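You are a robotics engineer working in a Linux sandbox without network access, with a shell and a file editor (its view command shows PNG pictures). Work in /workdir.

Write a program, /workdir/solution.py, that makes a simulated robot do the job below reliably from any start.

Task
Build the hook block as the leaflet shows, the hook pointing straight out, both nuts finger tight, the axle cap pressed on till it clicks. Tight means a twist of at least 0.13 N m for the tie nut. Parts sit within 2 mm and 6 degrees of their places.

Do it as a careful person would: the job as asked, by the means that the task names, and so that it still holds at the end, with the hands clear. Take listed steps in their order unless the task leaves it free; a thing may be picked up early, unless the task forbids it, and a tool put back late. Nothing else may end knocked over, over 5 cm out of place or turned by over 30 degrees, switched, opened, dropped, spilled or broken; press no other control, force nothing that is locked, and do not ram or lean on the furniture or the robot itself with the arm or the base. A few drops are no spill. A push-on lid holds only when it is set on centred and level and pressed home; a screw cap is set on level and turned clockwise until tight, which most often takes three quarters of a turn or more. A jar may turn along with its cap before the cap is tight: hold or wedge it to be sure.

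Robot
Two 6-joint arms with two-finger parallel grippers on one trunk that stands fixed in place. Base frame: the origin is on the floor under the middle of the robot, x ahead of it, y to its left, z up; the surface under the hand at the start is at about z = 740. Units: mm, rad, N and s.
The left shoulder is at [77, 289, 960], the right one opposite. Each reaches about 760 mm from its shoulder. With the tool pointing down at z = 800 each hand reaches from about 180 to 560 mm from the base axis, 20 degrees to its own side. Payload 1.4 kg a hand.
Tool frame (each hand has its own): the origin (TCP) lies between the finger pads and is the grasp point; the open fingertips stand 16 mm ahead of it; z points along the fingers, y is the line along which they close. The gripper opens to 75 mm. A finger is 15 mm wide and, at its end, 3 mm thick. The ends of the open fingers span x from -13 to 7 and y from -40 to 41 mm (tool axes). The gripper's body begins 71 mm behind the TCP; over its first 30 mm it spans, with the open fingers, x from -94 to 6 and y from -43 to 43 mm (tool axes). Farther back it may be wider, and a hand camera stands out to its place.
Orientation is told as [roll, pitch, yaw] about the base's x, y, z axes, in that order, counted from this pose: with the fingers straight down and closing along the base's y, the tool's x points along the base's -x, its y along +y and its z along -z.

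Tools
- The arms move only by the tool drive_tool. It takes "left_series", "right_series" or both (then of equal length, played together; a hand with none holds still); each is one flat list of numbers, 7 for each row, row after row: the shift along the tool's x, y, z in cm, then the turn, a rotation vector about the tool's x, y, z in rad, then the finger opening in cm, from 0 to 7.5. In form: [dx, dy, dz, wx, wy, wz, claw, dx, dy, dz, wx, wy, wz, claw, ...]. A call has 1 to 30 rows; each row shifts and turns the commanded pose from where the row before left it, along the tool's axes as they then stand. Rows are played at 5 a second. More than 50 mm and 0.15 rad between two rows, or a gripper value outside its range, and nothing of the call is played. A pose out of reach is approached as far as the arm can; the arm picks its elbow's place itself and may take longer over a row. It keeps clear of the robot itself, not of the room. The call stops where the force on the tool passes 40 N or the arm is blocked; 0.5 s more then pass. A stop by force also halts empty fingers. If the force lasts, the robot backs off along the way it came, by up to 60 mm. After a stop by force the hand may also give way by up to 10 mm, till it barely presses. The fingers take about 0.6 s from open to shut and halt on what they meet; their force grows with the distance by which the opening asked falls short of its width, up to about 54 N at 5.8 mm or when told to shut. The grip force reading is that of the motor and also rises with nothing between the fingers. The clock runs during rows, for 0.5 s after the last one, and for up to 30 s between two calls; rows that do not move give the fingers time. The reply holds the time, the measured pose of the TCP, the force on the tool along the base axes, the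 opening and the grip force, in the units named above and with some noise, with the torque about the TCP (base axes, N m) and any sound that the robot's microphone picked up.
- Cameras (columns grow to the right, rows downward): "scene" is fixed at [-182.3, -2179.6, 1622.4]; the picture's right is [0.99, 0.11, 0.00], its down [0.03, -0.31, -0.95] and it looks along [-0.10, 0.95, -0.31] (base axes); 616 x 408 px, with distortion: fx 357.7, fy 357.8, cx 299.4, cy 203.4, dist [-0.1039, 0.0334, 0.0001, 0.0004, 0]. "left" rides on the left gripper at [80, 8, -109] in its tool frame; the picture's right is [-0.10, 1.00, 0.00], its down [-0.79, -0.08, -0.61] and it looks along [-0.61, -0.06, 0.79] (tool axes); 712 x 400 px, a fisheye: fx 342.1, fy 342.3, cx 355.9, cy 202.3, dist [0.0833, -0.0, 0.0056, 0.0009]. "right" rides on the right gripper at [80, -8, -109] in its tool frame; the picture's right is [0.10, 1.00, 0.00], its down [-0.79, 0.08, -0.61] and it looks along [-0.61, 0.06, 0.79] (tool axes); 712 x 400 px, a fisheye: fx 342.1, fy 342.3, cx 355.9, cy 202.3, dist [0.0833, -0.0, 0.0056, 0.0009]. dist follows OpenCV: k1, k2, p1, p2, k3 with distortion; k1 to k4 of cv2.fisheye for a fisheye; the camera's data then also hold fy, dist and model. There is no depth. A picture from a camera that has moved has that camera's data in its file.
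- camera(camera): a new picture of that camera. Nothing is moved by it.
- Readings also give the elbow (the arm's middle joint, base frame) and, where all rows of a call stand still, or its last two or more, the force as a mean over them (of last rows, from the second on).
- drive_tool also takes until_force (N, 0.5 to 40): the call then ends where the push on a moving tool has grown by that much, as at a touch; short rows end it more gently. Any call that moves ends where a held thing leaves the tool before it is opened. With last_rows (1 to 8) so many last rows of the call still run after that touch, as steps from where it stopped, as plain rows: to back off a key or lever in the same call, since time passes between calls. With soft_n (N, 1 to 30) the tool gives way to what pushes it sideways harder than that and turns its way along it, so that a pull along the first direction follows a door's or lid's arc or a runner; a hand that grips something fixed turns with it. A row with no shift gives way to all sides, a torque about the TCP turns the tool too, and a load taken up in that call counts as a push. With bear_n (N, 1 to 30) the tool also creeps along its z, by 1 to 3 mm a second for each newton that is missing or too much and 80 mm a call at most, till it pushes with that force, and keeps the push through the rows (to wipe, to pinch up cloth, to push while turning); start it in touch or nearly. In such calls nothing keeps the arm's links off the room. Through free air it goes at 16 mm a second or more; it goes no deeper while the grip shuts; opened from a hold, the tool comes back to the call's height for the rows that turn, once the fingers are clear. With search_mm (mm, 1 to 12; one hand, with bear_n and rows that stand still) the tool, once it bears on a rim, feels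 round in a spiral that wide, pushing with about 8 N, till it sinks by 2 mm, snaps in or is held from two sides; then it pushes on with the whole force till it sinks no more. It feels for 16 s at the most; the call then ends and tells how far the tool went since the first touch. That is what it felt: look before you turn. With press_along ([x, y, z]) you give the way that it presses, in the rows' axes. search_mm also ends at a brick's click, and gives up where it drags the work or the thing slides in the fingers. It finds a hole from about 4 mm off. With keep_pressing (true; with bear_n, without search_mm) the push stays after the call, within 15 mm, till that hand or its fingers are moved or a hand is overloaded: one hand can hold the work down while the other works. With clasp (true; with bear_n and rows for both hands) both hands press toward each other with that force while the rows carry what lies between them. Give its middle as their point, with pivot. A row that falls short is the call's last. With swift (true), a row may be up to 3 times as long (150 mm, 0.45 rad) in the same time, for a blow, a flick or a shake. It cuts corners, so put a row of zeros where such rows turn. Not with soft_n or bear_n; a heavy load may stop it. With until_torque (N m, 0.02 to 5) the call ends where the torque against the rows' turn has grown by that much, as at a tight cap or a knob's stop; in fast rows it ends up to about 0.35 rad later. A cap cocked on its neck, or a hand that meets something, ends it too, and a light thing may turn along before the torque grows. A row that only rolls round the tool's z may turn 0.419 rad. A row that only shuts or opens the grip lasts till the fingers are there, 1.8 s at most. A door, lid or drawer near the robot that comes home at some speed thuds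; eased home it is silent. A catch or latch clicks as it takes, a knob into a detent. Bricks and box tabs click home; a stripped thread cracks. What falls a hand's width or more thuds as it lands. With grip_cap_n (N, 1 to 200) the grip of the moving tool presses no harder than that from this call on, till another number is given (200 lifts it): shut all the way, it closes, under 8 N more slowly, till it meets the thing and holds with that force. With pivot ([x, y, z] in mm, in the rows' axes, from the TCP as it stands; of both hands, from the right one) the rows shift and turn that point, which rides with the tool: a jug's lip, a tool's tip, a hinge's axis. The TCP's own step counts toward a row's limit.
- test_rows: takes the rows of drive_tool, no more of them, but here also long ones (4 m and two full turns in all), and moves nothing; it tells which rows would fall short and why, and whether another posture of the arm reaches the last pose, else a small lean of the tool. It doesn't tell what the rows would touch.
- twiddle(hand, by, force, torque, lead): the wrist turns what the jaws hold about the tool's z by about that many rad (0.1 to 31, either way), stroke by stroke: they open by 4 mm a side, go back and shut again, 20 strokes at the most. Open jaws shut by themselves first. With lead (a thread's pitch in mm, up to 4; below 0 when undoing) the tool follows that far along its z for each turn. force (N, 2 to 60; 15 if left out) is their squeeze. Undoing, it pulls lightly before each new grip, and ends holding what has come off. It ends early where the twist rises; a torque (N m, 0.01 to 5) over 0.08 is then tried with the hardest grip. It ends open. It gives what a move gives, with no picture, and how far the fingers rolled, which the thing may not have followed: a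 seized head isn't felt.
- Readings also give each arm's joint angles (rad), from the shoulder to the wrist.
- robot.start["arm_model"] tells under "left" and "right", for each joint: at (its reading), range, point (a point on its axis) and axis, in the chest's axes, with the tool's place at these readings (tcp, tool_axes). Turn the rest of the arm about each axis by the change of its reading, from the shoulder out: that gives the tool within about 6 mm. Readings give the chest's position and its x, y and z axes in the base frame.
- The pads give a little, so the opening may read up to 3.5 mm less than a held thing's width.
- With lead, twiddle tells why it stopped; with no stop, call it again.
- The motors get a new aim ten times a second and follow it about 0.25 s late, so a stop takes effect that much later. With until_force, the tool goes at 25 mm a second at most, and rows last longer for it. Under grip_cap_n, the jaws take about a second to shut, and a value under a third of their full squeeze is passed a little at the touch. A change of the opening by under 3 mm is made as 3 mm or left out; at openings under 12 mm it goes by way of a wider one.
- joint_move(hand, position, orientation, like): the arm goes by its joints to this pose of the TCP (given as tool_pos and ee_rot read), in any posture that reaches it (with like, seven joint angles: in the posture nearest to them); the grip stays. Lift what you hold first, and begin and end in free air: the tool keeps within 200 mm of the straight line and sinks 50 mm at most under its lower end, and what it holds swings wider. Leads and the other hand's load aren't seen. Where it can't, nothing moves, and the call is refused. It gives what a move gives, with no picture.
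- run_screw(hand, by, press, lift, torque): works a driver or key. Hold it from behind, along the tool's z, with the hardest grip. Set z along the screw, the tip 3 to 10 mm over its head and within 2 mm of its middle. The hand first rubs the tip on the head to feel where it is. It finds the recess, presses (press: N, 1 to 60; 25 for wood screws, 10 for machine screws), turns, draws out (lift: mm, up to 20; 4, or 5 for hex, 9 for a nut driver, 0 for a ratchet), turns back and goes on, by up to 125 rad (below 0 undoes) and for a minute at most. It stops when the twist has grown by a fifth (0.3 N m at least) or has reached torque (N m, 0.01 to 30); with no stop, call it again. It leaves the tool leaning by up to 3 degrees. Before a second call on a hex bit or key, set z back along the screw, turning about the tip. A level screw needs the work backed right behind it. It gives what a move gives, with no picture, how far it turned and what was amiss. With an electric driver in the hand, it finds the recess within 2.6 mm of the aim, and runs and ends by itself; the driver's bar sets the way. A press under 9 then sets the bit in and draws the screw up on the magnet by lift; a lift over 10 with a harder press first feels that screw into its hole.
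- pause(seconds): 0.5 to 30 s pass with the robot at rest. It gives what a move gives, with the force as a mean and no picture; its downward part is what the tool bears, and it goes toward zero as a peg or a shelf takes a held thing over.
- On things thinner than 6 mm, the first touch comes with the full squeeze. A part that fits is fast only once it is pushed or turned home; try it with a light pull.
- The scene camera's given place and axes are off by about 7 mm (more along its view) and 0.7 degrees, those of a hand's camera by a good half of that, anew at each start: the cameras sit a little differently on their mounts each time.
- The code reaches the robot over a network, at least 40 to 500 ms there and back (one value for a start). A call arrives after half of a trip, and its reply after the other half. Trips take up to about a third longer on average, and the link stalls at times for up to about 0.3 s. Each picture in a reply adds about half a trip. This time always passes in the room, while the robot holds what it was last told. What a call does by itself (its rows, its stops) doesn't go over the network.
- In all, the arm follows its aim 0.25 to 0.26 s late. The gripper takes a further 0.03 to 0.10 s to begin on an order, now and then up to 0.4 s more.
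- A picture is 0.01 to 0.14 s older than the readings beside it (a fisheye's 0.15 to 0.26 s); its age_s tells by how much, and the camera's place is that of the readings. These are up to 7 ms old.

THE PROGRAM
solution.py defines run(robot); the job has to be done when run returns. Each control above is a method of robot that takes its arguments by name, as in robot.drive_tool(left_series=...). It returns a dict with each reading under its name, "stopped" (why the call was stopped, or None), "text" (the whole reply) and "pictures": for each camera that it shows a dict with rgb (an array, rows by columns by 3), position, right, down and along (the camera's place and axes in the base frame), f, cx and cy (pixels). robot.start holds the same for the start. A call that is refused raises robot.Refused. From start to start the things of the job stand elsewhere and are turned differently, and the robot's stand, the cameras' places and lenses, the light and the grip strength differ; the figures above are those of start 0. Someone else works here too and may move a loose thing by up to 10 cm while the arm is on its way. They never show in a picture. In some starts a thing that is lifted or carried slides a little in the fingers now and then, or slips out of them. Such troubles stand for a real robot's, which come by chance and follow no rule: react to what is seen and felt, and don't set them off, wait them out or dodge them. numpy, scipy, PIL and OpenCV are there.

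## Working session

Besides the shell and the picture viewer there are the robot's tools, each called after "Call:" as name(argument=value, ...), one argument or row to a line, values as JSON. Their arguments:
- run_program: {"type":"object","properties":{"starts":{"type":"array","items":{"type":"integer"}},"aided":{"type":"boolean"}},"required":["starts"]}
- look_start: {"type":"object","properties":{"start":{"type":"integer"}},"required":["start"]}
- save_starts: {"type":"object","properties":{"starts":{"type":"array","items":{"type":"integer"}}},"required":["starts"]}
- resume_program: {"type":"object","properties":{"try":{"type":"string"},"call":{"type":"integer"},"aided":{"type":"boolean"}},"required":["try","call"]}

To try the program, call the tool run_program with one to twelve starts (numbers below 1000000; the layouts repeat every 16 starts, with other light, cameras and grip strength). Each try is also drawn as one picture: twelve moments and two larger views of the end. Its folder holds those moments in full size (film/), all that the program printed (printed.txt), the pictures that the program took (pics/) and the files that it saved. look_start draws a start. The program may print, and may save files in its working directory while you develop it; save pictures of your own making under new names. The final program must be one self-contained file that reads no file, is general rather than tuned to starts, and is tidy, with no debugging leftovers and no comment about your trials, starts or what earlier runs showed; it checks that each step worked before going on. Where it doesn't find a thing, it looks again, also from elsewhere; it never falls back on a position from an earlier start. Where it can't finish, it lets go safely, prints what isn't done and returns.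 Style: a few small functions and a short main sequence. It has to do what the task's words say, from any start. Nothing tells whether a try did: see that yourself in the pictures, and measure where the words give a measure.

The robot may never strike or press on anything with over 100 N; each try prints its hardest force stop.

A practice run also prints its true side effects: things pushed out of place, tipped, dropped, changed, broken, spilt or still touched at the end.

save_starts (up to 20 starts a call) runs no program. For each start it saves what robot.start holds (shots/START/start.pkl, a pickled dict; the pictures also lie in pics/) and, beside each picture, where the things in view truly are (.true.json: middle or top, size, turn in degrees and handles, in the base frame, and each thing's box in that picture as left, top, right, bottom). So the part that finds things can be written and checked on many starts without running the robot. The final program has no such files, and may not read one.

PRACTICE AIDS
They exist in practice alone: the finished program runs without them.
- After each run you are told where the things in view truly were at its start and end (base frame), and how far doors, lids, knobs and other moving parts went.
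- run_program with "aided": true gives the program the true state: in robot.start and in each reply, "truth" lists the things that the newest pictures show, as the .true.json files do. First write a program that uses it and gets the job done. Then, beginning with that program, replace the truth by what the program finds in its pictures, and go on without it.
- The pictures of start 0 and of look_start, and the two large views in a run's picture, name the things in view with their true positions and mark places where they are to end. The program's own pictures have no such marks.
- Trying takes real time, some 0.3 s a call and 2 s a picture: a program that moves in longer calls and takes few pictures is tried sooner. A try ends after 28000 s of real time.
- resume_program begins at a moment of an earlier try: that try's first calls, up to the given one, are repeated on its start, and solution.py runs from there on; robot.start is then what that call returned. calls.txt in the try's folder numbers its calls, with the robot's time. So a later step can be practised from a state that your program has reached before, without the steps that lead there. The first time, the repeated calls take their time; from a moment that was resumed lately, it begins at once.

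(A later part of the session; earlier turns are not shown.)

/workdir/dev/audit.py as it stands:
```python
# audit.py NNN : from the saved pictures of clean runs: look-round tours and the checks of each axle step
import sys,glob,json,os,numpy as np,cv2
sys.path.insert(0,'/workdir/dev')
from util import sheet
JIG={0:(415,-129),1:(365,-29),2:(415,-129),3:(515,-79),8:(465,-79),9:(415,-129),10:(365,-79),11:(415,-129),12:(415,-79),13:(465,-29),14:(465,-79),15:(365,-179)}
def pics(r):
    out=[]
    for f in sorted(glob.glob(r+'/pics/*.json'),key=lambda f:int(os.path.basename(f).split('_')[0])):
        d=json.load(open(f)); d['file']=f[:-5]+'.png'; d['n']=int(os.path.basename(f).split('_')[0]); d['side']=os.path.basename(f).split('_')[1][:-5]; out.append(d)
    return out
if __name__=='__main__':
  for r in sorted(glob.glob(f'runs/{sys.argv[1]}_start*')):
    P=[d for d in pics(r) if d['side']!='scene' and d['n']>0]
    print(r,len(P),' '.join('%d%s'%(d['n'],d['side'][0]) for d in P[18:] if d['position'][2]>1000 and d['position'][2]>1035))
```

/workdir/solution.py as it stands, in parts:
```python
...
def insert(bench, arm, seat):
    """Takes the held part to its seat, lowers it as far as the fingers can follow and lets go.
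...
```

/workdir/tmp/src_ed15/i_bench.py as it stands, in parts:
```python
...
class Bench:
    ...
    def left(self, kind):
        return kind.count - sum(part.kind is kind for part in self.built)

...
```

View /workdir/tmp/a.png

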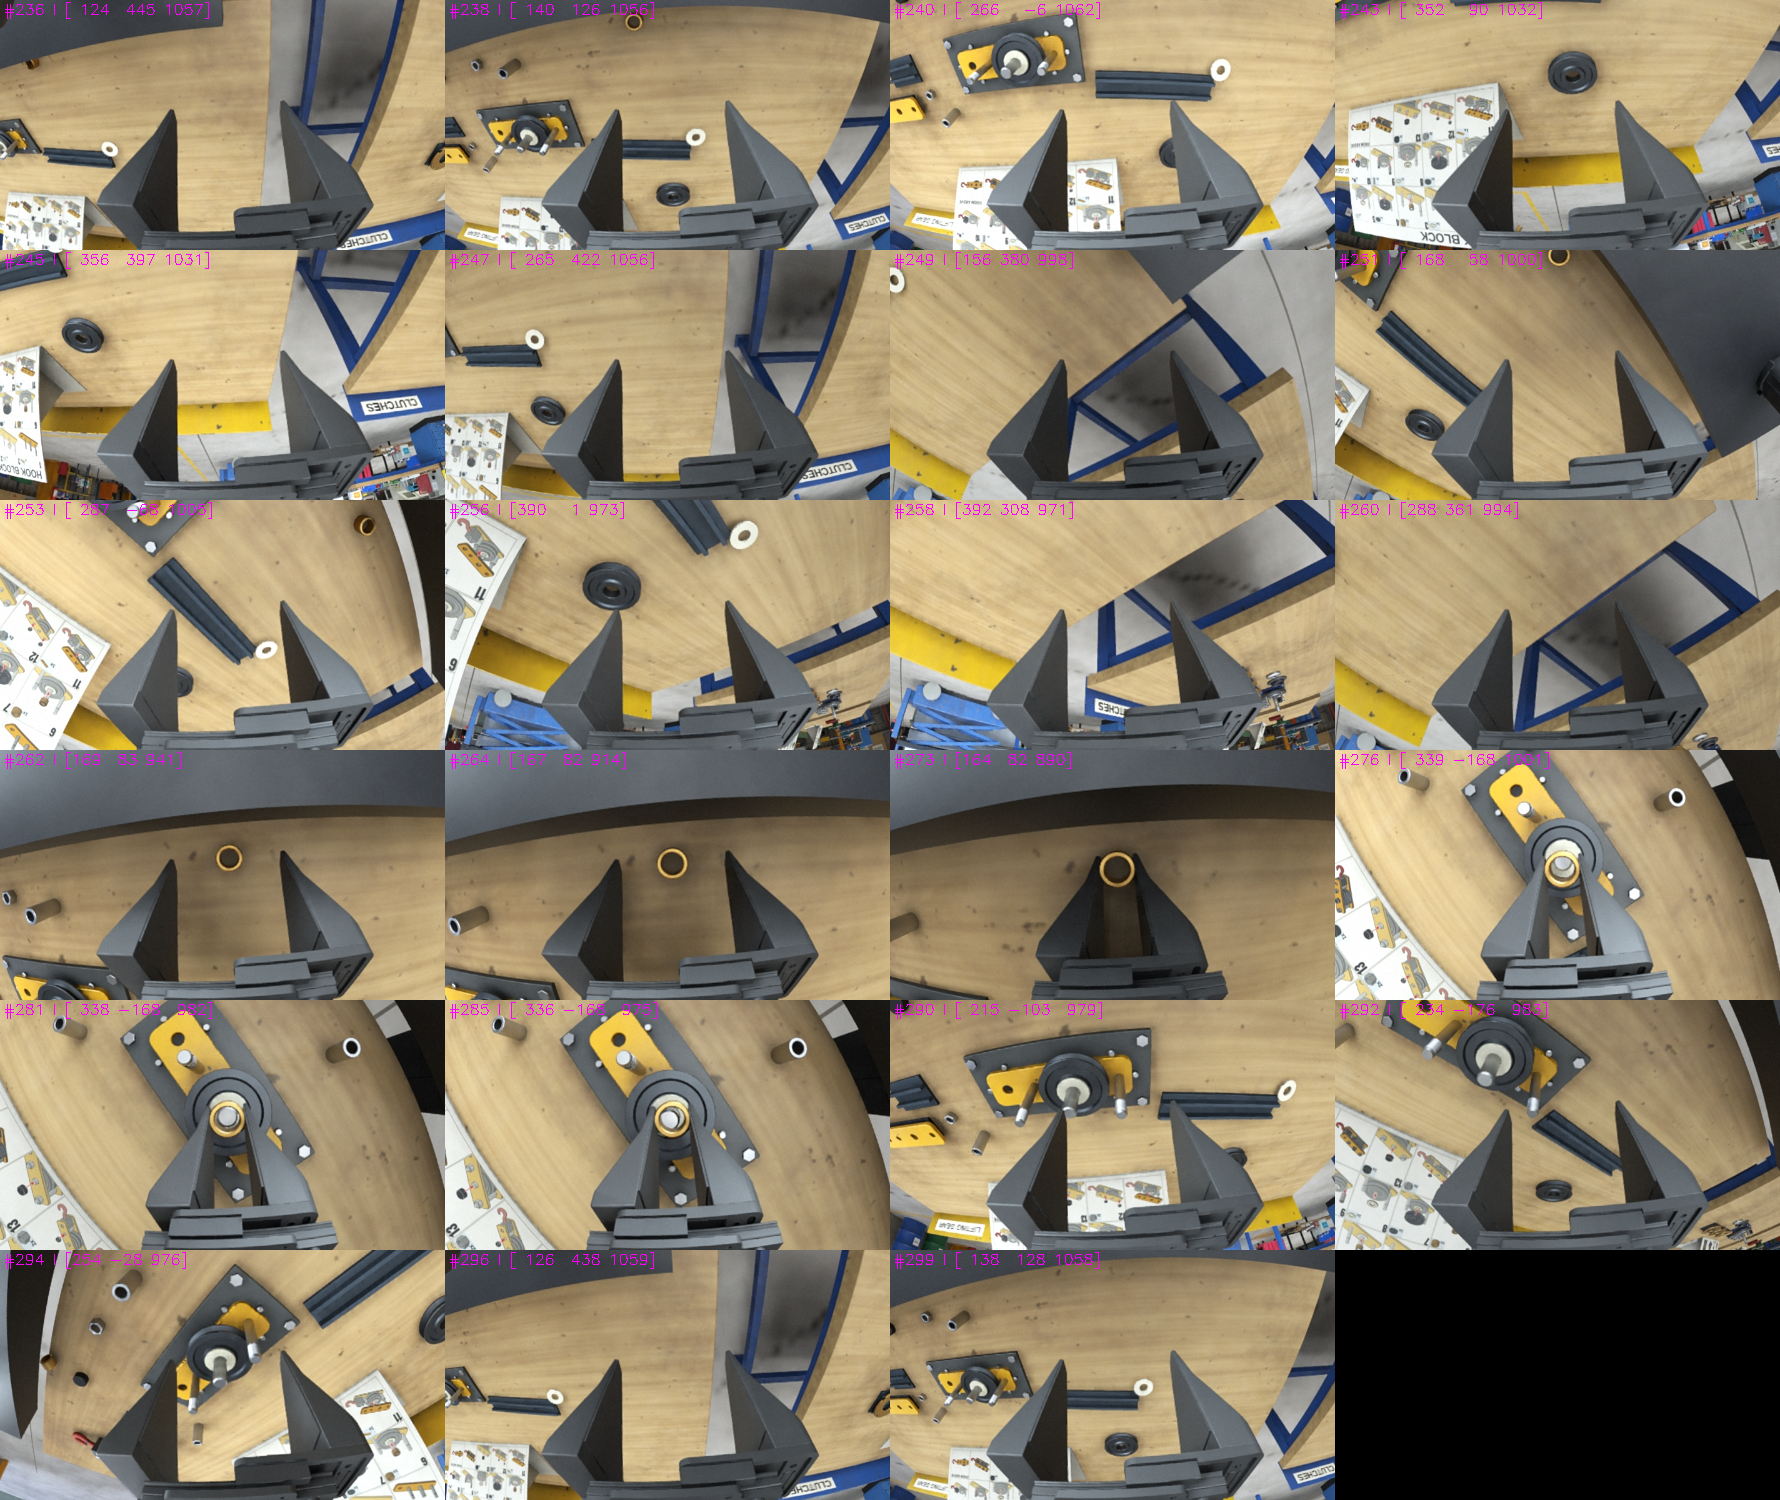

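```bash
cd /workdir && cat runs/055_start271/pics/285_left.json; echo; sed -n '250,274p' runs/055_start271/calls.txt | tr '\n' ';'; grep -c camera runs/055_start271/calls.txt; sed -n 1,60p src/y_steps.py; cat src/z_main.py
```

```text
{"position": [335.6, -168.1, 974.7], "right": [-0.8023, 0.5877, -0.1047], "down": [0.5754, 0.8081, 0.1266], "along": [0.159, 0.0414, -0.9864], "f": 342.1, "cx": 355.9, "cy": 202.3, "fy": 342.3, "dist": [0.0833, -0.0, 0.0056, 0.0009], "model": "fisheye", "age_s": 0.158}
250 535.2 s drive_tool;251 535.4 s camera;252 539.0 s drive_tool;253 539.2 s camera;254 544.6 s drive_tool;255 544.8 s camera;256 551.4 s drive_tool;257 551.6 s camera;258 556.2 s drive_tool;259 556.4 s camera;260 559.7 s drive_tool;261 559.9 s camera;262 562.7 s drive_tool;263 562.9 s camera;264 567.0 s drive_tool;265 567.2 s camera;266 569.6 s drive_tool;267 569.8 s camera;268 575.4 s drive_tool;269 577.4 s drive_tool;270 577.6 s camera;271 582.2 s drive_tool;272 582.4 s camera;273 585.3 s drive_tool;274 585.5 s camera;145
# ---------------------------------------------------------------- the job

SEATS = [Seat(WASHER, AXLE, 16, AXLE_TOP), Seat(BUSH, AXLE, 19, AXLE_TOP), Seat(SHEAVE, AXLE, 19, AXLE_TOP),
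         Seat(WASHER, AXLE, 35, AXLE_TOP), Seat(BUSH, AXLE, 38, AXLE_TOP), Seat(SHEAVE, AXLE, 38, AXLE_TOP),
         Seat(WASHER, AXLE, 54, AXLE_TOP), *(Seat(SPACER, y, 16, STUD_TOP) for y in STUDS),
         Seat(CROSSHEAD, HOOK_HOLE, 8.5, CHEEK_TOP), Seat(CHEEK, 0, 58, STUD_TOP),
         *(Seat(NUT, y, 76, STUD_TOP) for y in STUDS), Seat(CAP, AXLE, 67.5, AXLE_TOP)]


def fetch(bench, seat):
    """Takes a part to its seat, or a step nearer. Returns whether it may now be there."""
    move = plan(bench, seat)
    if not np.isfinite(move.cost):
        bench.doubt(move.part)
        return False
    try:
        take(bench, move)
        if move.seats:
            insert(bench, move.arm, seat)
        else:
            set_down(bench, move.arm, move.goal)
        return move.seats
    except Trouble:
        move.arm.failed.append(move.arm.q)
        return recover(bench)


def fill(bench, seat):
    """Fetches parts for a seat till one is seen to sit there. Returns it."""
    for _ in range(12):
        bench.search(seat.kind)
        part = fetch(bench, seat) and settle(bench, seat)
        if part:
            return part
    raise Trouble(f'the {seat.kind.name} could not be put in its place')


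def build(bench, seat):
    """One step of the leaflet."""
    for arm in bench.arms:
        arm.failed, arm.clicked = [], False
    part = fill(bench, seat)
    part.T = seat.pose() @ spin(rotvec(part.T)[2])
    bench.built.append(part)
    if seat.kind is NUT:
        tighten(bench, part)
    if seat.kind is CAP:
        snap_on(bench, part, seat)


def withdraw(bench):
    """Sets down what the hand may still hold, and takes the hand clear of the work."""
    arm = bench.busy
    if arm.kind is None:
        arm.jaws(max(arm.opening, arm.width + 14) if arm.width < 60 else OPEN)
    with contextlib.suppress(Trouble):
        recover(bench)
    if arm.holds():
        for _ in range(3):
            arm.press(3, 30)
def run(robot):
    bench, left = Bench(robot), list(SEATS)
    try:
        bench.survey()
        while left:
            build(bench, left[0])
            left.pop(0)
        straighten(bench, next(seat for seat in SEATS if seat.kind is CROSSHEAD))
        print('The hook block is built.')
    except Exception as trouble:
        print(f'Stopped: {trouble}. Not done:', ', '.join([seat.kind.name for seat in left] + ['hook straight out']))
    withdraw(bench)
```

```bash
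cd /workdir; cmp solution.py tmp/final_055.py && echo same; python3 - <<'E'
import sys; sys.path.insert(0,'dev')
from audit import *
P=[d for d in pics('runs/055_start271') if d['n']>0]
C=[l.split() for l in open('runs/055_start271/calls.txt') if 'camera' in l]
print(len(P),len(C),[d['n'] for d in P[:8]],[c[0] for c in C[:8]])
print([(d['n'],c[0]) for d,c in zip(P[::-1],C[::-1]) if 255<d['n']<300][::-1])
E
sed -n '268,296p' runs/055_start271/calls.txt | tr '\n' ';'
```

```text
same
145 145 [4, 7, 9, 12, 14, 17, 20, 22] ['3', '5', '7', '9', '11', '13', '15', '17']
[(256, '219'), (258, '221'), (260, '223'), (262, '225'), (264, '227'), (273, '235'), (276, '238'), (281, '243'), (285, '246'), (290, '251'), (292, '253'), (294, '255'), (296, '257'), (299, '259')]
268 575.4 s drive_tool;269 577.4 s drive_tool;270 577.6 s camera;271 582.2 s drive_tool;272 582.4 s camera;273 585.3 s drive_tool;274 585.5 s camera;275 588.1 s drive_tool;276 588.3 s camera;277 592.3 s drive_tool;278 592.5 s camera;279 595.0 s drive_tool;280 595.2 s camera;281 604.6 s drive_tool;282 604.8 s camera;283 609.0 s drive_tool;284 609.2 s camera;285 612.4 s drive_tool;286 612.6 s camera;287 615.5 s drive_tool;288 615.7 s camera;289 619.7 s drive_tool;290 619.9 s camera;291 622.5 s drive_tool;292 622.7 s camera;293 630.3 s drive_tool;294 633.4 s drive_tool;295 633.6 s camera;296 638.2 s drive_tool;
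```

```bash
cd /workdir && sed -n '244,251p' runs/055_start271/calls.txt; cat > solution.py <<'E'
def run(robot):
    print(robot.start['text'])
    def see():
        p=robot.camera(camera='left'); print('   ',[(t['centre'],t['tilt']) for t in p.get('truth',[]) if 'bush' in t['name']])
    see(); robot.pause(seconds=1); see()
E
```

```text
244 524.3 s drive_tool
245 526.0 s drive_tool
246 526.2 s camera
247 527.9 s drive_tool
248 529.1 s drive_tool
249 531.1 s drive_tool
250 535.2 s drive_tool
251 535.4 s camera
```

Call:
resume_program(
  try="055_start271",
  call=247,
  aided=true,
)

```text
start 271: the program ran to its end; ended at 530 s after 3 calls; force stops 0; side effects: hb bush1 is still touched; picture: runs/056_start271/film.png
truly, at the start (base frame, mm): sheave washer middle [354.0, 241.0, 741.0], turned 121.0 degrees; sheave bush middle [489.0, -262.0, 748.0], turned 100.0 degrees; rope sheave middle [302.0, 7.0, 748.0], turned -68.0 degrees; sheave washer middle [503.0, -190.0, 741.0], turned 16.0 degrees; sheave bush middle [190.0, 78.0, 748.0], turned -47.0 degrees; rope sheave middle [593.0, 112.0, 748.0], turned -158.0 degrees; sheave washer middle [409.0, 165.0, 745.0], turned 8.0 degrees; spacer tube middle [460.0, -346.0, 761.0], turned -95.0 degrees; spacer tube middle [230.0, -141.0, 761.0], turned 13.0 degrees; crosshead with hook middle [287.0, -581.0, 759.0], turned -150.0 degrees; drilled cheek middle [430.0, -519.0, 760.0], turned -89.0 degrees; tie nut middle [214.0, -227.0, 746.0], turned 64.0 degrees; tie nut middle [410.0, -388.0, 746.0], turned -162.0 degrees; axle cap middle [218.0, -354.0, 746.0], turned 73.0 degrees; hook rest middle [350.0, -440.0, 748.0], turned -90.0 degrees; studded cheek middle [365.0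, -179.0, 786.0], turned -90.0 degrees
truly, at the end (base frame, mm): sheave washer middle [365.0, -155.0, 776.0], turned -15.0 degrees; rope sheave middle [365.0, -155.0, 767.0], turned 49.0 degrees; sheave bush middle [361.0, -156.0, 822.0], turned 12.0 degrees; rope sheave middle [593.0, 112.0, 748.0], turned -158.0 degrees; sheave washer middle [409.0, 165.0, 745.0], turned 8.0 degrees; spacer tube middle [460.0, -346.0, 761.0], turned -95.0 degrees; spacer tube middle [230.0, -141.0, 761.0], turned 13.0 degrees; crosshead with hook middle [287.0, -581.0, 759.0], turned -150.0 degrees; drilled cheek middle [430.0, -519.0, 760.0], turned -89.0 degrees; tie nut middle [214.0, -227.0, 746.0], turned 64.0 degrees; tie nut middle [410.0, -388.0, 746.0], turned -162.0 degrees; axle cap middle [218.0, -354.0, 746.0], turned 73.0 degrees; studded cheek middle [365.0, -179.0, 786.0], turned -90.0 degrees; long washer rest middle [437.0, 54.0, 748.0], turned -95.0 degrees; hook rest middle [350.0, -440.0, 748.0], turned -90.0 degrees; cheek rest middle [430.0, -519.0, 748.0], turned -89.0 degrees
time: 527.9
left_tool_pos: [354.4, -164.4, 839.9]
left_ee_rot: [-0.065, 0.543, 0.988]
left_ft_force: [2.2, -1.2, 1.7]
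left_mean force: [2.33, -2.03, 3.02]
left_wrist_torque: [0.15, -0.03, 0.03]
left_gripper_width: 22.3
left_finger_force: 34.2
left_joint angles: [0.789, 1.012, 0.0, 1.07, 0.864, 1.058, 1.847]
left_elbow: [231.9, 127.1, 1100.0]
right_tool_pos: [226.0, -478.7, 960.1]
right_ee_rot: [0.005, -0.002, 0.005]
right_ft_force: [0.1, 0.8, 1.3]
right_mean force: [-0.11, -0.26, -0.1]
right_wrist_torque: [0.01, 0.0, 0.01]
right_gripper_width: 75.0
right_finger_force: 0.0
right_joint angles: [-0.707, 0.019, 0.0, 1.883, 1.241, 1.566, -0.712]
right_elbow: [79.1, -316.1, 1224.0]
left joints allow a turn about the tool's z of: [1.047, -0.175]
chest position: [-0.1, 0.2, 959.8]
chest axes: [[1.0, 0.0, 0.0], [0.0, 1.0, 0.0], [0.0, 0.0, 1.0]]
head pan, tilt: [-0.353, 1.141]
    [([365.0, -155.0, 767.0], 0), ([361.0, -156.0, 822.0], 2)]
    [([365.0, -155.0, 767.0], 0), ([361.0, -156.0, 822.0], 2)]
```

Call:
resume_program(
  try="055_start271",
  call=248,
  aided=true,
)

```text
start 271: the program ran to its end; ended at 532 s after 3 calls; force stops 0; side effects: none; picture: runs/057_start271/film.png
truly, at the start (base frame, mm): sheave washer middle [354.0, 241.0, 741.0], turned 121.0 degrees; sheave bush middle [489.0, -262.0, 748.0], turned 100.0 degrees; rope sheave middle [302.0, 7.0, 748.0], turned -68.0 degrees; sheave washer middle [503.0, -190.0, 741.0], turned 16.0 degrees; sheave bush middle [190.0, 78.0, 748.0], turned -47.0 degrees; rope sheave middle [593.0, 112.0, 748.0], turned -158.0 degrees; sheave washer middle [409.0, 165.0, 745.0], turned 8.0 degrees; spacer tube middle [460.0, -346.0, 761.0], turned -95.0 degrees; spacer tube middle [230.0, -141.0, 761.0], turned 13.0 degrees; crosshead with hook middle [287.0, -581.0, 759.0], turned -150.0 degrees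; drilled cheek middle [430.0, -519.0, 760.0], turned -89.0 degrees; tie nut middle [214.0, -227.0, 746.0], turned 64.0 degrees; tie nut middle [410.0, -388.0, 746.0], turned -162.0 degrees; axle cap middle [218.0, -354.0, 746.0], turned 73.0 degrees; hook rest middle [350.0, -440.0, 748.0], turned -90.0 degrees; studded cheek middle [365.0, -179.0, 786.0], turned -90.0 degrees
truly, at the end (base frame, mm): sheave washer middle [365.0, -155.0, 776.0], turned -17.0 degrees; rope sheave middle [365.0, -155.0, 767.0], turned 49.0 degrees; sheave bush middle [158.0, -343.0, 752.0], turned -141.0 degrees; rope sheave middle [593.0, 112.0, 748.0], turned -158.0 degrees; sheave washer middle [409.0, 165.0, 745.0], turned 8.0 degrees; spacer tube middle [460.0, -346.0, 761.0], turned -95.0 degrees; spacer tube middle [230.0, -141.0, 761.0], turned 13.0 degrees; crosshead with hook middle [287.0, -581.0, 759.0], turned -150.0 degrees; drilled cheek middle [430.0, -519.0, 760.0], turned -89.0 degrees; tie nut middle [214.0, -227.0, 746.0], turned 64.0 degrees; tie nut middle [410.0, -388.0, 746.0], turned -162.0 degrees; axle cap middle [218.0, -354.0, 746.0], turned 73.0 degrees; studded cheek middle [365.0, -179.0, 786.0], turned -90.0 degrees; long washer rest middle [437.0, 54.0, 748.0], turned -95.0 degrees; hook rest middle [350.0, -440.0, 748.0], turned -90.0 degrees; cheek rest middle [430.0, -519.0, 748.0], turned -89.0 degrees
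time: 529.1
left_tool_pos: [354.7, -164.6, 838.5]
left_ee_rot: [-0.061, 0.541, 0.99]
left_ft_force: [-4.2, 4.1, -0.2]
left_mean force: [-3.57, 2.89, 1.04]
left_wrist_torque: [-0.02, 0.01, 0.01]
left_gripper_width: 38.4
left_finger_force: 0.0
left_joint angles: [0.789, 1.019, 0.0, 1.063, 0.869, 1.058, 1.845]
left_elbow: [232.9, 126.1, 1098.0]
right_tool_pos: [226.0, -478.7, 960.1]
right_ee_rot: [0.005, -0.002, 0.005]
right_ft_force: [0.1, 0.8, 1.3]
right_mean force: [-0.07, -0.2, -0.08]
right_wrist_torque: [0.01, 0.0, 0.01]
right_gripper_width: 75.0
right_finger_force: 0.0
right_joint angles: [-0.707, 0.019, 0.0, 1.883, 1.241, 1.566, -0.712]
right_elbow: [79.1, -316.1, 1224.0]
left joints allow a turn about the tool's z of: [1.047, -0.175]
chest position: [-0.1, 0.2, 959.8]
chest axes: [[1.0, 0.0, 0.0], [0.0, 1.0, 0.0], [0.0, 0.0, 1.0]]
head pan, tilt: [-0.353, 1.141]
    [([239.0, -276.0, 752.0], 90)]
    [([158.0, -342.0, 752.0], 90)]
```

```bash
cd /workdir; python3 - <<'E'
import cv2,numpy as np
fs=['runs/055_start271/pics/%d_left.png'%n for n in (273,276,281,285)]
import glob
fs+=sorted(glob.glob('runs/056_start271/pics/*left.png'))[-1:]
ims=[cv2.resize(cv2.imread(f)[110:260,290:440],None,fx=4,fy=4,interpolation=cv2.INTER_CUBIC) for f in fs]
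ims.append(ims[0]*0)
cv2.imwrite('tmp/a.png',np.vstack([np.hstack(ims[:3]),np.hstack(ims[3:6])]))
E
cat src/c_view.py; sed -n '236,248p' runs/055_start271/calls.txt | tr '\n' ';'
```

```text
# ---------------------------------------------------------------- pictures

CELL = 2
GROUND = np.stack([*np.mgrid[-210:340:CELL, -600:600:CELL], np.full((275, 600), 8.)], -1)


def wood_colour(picture):
    pixels = picture['rgb'][::4, ::4].reshape(-1, 3)
    red, green, blue = pixels.T
    woody = (red > 1.08 * green) & (green > 1.15 * blue) & (blue > .35 * red) & (red > 70)
    return np.median(pixels[woody], axis=0) if woody.sum() > 200 else np.array([170., 135, 90])


# Colours are tested on a picture's tint: its colour divided by that of the table's wood.

def grey(red, green, blue):
    return blue > 1.22 * red


def white(red, green, blue):
    return (blue > 1.22 * red) & (red > .8)


def dark(red, green, blue):
    return red < .55


def charcoal(red, green, blue):
    return (blue > 1.22 * red) & (red < .65)


def bronze(red, green, blue):
    return blue < .8 * red


def yellow(red, green, blue):
    return (blue < .68 * green) & (green > .8) & (red < 1.35 * green)


def scarlet(red, green, blue):
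    return (red > 1.45 * green) & (blue > .8 * green)


def bare(red, green, blue):
    return (abs(blue - red) < .2 * red) & (red > .55)


class View:
    """A hand camera's picture, with the camera's pose."""

    def __init__(self, picture, T, hue):
        self.T, self.lens = T, np.array(picture['dist'])
        self.focal = np.array([picture['f'], picture['fy']])
        self.middle = np.array([picture['cx'], picture['cy']])
        self.rgb, self.soft = picture['rgb'], cv2.GaussianBlur(picture['rgb'], (0, 0), .8)
        self.wood = np.float32(hue / hue[0] * wood_colour(picture)[0])
        self.free = np.ones(self.rgb.shape[:2], np.uint8)

    def project(self, points):
        p = carry(inv(self.T), points)
        r = np.hypot(p[..., :1], p[..., 1:2]) + 1e-9
        angle = np.arctan2(r, p[..., 2:])
        return self.middle + self.focal * p[..., :2] / r * angle * np.polyval([*self.lens[::-1], 1], angle ** 2)

    def on_level(self, pixels, z):
        """Where the rays through these pixels meet the level z."""
        flat = (np.asarray(pixels, float) - self.middle) / self.focal
        angle = r = norm(flat, axis=-1, keepdims=True) + 1e-9
        for _ in range(10):
            angle = r / np.polyval([*self.lens[::-1], 1], angle ** 2)
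        rays = np.concatenate([flat / r * np.sin(angle), np.cos(angle)], -1) @ self.T[:3, :3].T
        return self.T[:3, 3] + rays * (self.T[2, 3] - z) / np.maximum(-rays[..., 2:], 1e-3)

    def hide(self, points):
        """Rules out the pixels that a convex body with these corners covers."""
        cv2.fillConvexPoly(self.free, cv2.convexHull(self.project(points).round().astype(np.int32)), 0)

    def has(self, colour, pixels=None):
        """Which of some pixels, or of all, show a colour."""
        rgb = self.soft if pixels is None else self.sample(self.soft, pixels)
        return colour(*np.moveaxis(rgb / self.wood + .02, -1, 0))

    def contours(self, colour, closing=3):
        mask = cv2.morphologyEx(self.has(colour) * self.free, cv2.MORPH_CLOSE, np.ones((closing, closing), np.uint8))
        return cv2.findContours(mask, cv2.RETR_EXTERNAL, cv2.CHAIN_APPROX_NONE)[0]

    def ground(self):
        return np.float32(self.project(GROUND))

    def spots(self, colour, least, most, areas):
        """The pixels in the middle of the patches of a colour, within any of some areas of the ground,
        whose half width in mm is between these bounds."""
        mask, middles = np.zeros_like(self.free), set()
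        for contour in self.contours(colour, 5):
            small = np.ptp(self.on_level(contour[:, 0], 8), axis=0).max() < 2.5 * most + 20
            cv2.drawContours(mask, [cv2.convexHull(contour) if small else contour], 0, 1, -1)
        for area in areas:
            depth = CELL * cv2.distanceTransform(self.sample(mask, self.ground) * area, cv2.DIST_L2, 5)
            count, labels = cv2.connectedComponents(np.uint8(depth > least))
            cores = (labels == k for k in range(1, count))
            middles |= {tuple(GROUND[core].mean(0)) for core in cores if depth[core].max() < most}
        return [self.project(middle) for middle in sorted(middles)]

    @staticmethod
    def sample(image, pixels):
        return cv2.remap(image, np.atleast_3d(pixels.astype(np.float32)).reshape(len(pixels), -1, 2), None,
                         cv2.INTER_LINEAR).reshape(pixels.shape[:-1] + image.shape[2:])

    def colours(self, pixels):
        return self.sample(self.rgb, pixels) * (170 / self.wood[0])

    def shows(self, points, solids=()):
        """Which points are in the picture, and hidden neither by the hand nor by one of the solids."""
        seen = self.sample(self.free, self.project(points)) > 0
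        sight = points[:, None] + unit(self.T[:3, 3] - points)[:, None] * np.arange(0, 130, 3.)[:, None]
        for solid in solids:
            if distance_to(solid, sight[:, ::10]).min() < 20:
                distance = distance_to(solid, sight)
                seen &= (distance.min(1) > 1.5) | (abs(distance[:, 0]) < 1.5) & (distance.min(1) > -2)
        return seen

    def normals(self, T, outline):
        pixels = self.project(carry(T, outline[:, :3]))
        along = unit(self.project(carry(T, outline[:, :3] + .1 * outline[:, 3:6])) - pixels)
        return pixels, along[:, ::-1] * (1, -1)

    def steps(self, pixels, inward, cue, reach):
        """How strong an edge there is at each half pixel along the normals."""
        offsets = np.arange(-reach - 2, reach + 2.1, .5)
        profile = self.colours(pixels[:, None] + offsets[:, None] * inward[:, None])
        slope = 2 * gaussian_filter1d(profile, 1.4, axis=1, order=1)
        return offsets, np.where(cue.any(1)[:, None], (slope * cue[:, None]).sum(2), norm(slope, axis=2) / 1.5)

    def edges(self, T, outline, reach):
        """The edge nearest to each point of the outline: its pixel, normal and weight."""
        pixels, inward = self.normals(T, outline)
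        offsets, strength = self.steps(pixels, inward, outline[:, 6:], reach)
        left, middle, right = strength[:, 2:-4], strength[:, 3:-3], strength[:, 4:-2]
        peaks = np.where((middle >= left) & (middle > right), middle.clip(0), 0)
        best = np.arange(len(pixels)), (np.sqrt(peaks) * np.exp(-.5 * (offsets[3:-3] / reach) ** 2)).argmax(1)
        fine = (left - right)[best] / np.minimum((left - 2 * middle + right)[best], -1e-6) / 4
        found = pixels + (offsets[3:-3][best[1]] + fine.clip(-.5, .5))[:, None] * inward
        return found, inward, ((peaks[best] - 2) / 8).clip(0, 1)

    def slide(self, T, outline, reach, doubt):
        """The pose shifted, in the likeliest way, to where in the picture the outline matches best."""
        pixels, inward = self.normals(T, outline)
        grid = np.arange(-reach, reach + .1, 1 if reach < 12 else 2)
        shifts = np.stack(np.meshgrid(grid, grid), -1).reshape(-1, 2)
        places = pixels[:, None] + shifts
        slope = (self.colours(places + inward[:, None]) - self.colours(places - inward[:, None])) / 2
        cue = outline[:, None, 6:]
        strength = np.where(cue.any(2), (slope * cue).sum(2), norm(slope, axis=2) / 1.5)
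        match = np.tanh(strength.clip(0) / 15).mean(0) * (1 - .1 * (shifts ** 2).sum(1) / reach ** 2)
        middle = carry(T, outline[:, :3].mean(0))
        slope = self.project(middle + np.eye(3)) - self.project(middle)
        link = doubt[3:, 3:] @ slope
        return pose(link @ np.linalg.solve(slope.T @ link, shifts[match.argmax()])) @ T

    def fit(self, shape, guess, doubt, solids=(), search=0, start=None, reaches=(4, 3, 2, 1.5, 1.5)):
        """Fits a shape's pose. Returns it, the share of its edges that match, and what the picture tells of it."""
        T = guess if start is None else start
        outline = shape(carry(inv(T), self.T[:3, 3]))
        outline = outline[self.shows(carry(T, outline[:, :3]), solids)]
        if len(outline) < 12:
            return guess, 0., np.zeros((6, 6))
        if search:
            return self.fit(shape, guess, doubt, solids, 0, self.slide(T, outline, search, doubt), reaches)
        trust = inv(doubt)
        for reach in reaches:
            found, inward, weight = self.edges(T, outline, reach)
            for _ in range(2):
                trials = np.array([carry(nudged(T, step), outline[:, :3]) for step in np.eye(7, 6, -1) * 1e-4])
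                miss = ((self.project(trials) - found) * inward).sum(2)
                slope, miss = (miss[1:] - miss[0]) * 1e4, miss[0]
                weighted = slope * weight / (1 + (3 * miss / reach) ** 2) / reach ** 2
                told = weighted @ slope.T
                T = nudged(T, -np.linalg.solve(told + trust, weighted @ miss + trust @ gap(guess, T)))
        return T, (weight * np.exp(-miss ** 2)).sum() / (len(miss) + 4), told


236 505.6 s drive_tool;237 510.4 s drive_tool;238 510.6 s camera;239 512.6 s drive_tool;240 514.1 s drive_tool;241 515.6 s drive_tool;242 517.1 s drive_tool;243 517.3 s camera;244 524.3 s drive_tool;245 526.0 s drive_tool;246 526.2 s camera;247 527.9 s drive_tool;248 529.1 s drive_tool;
```

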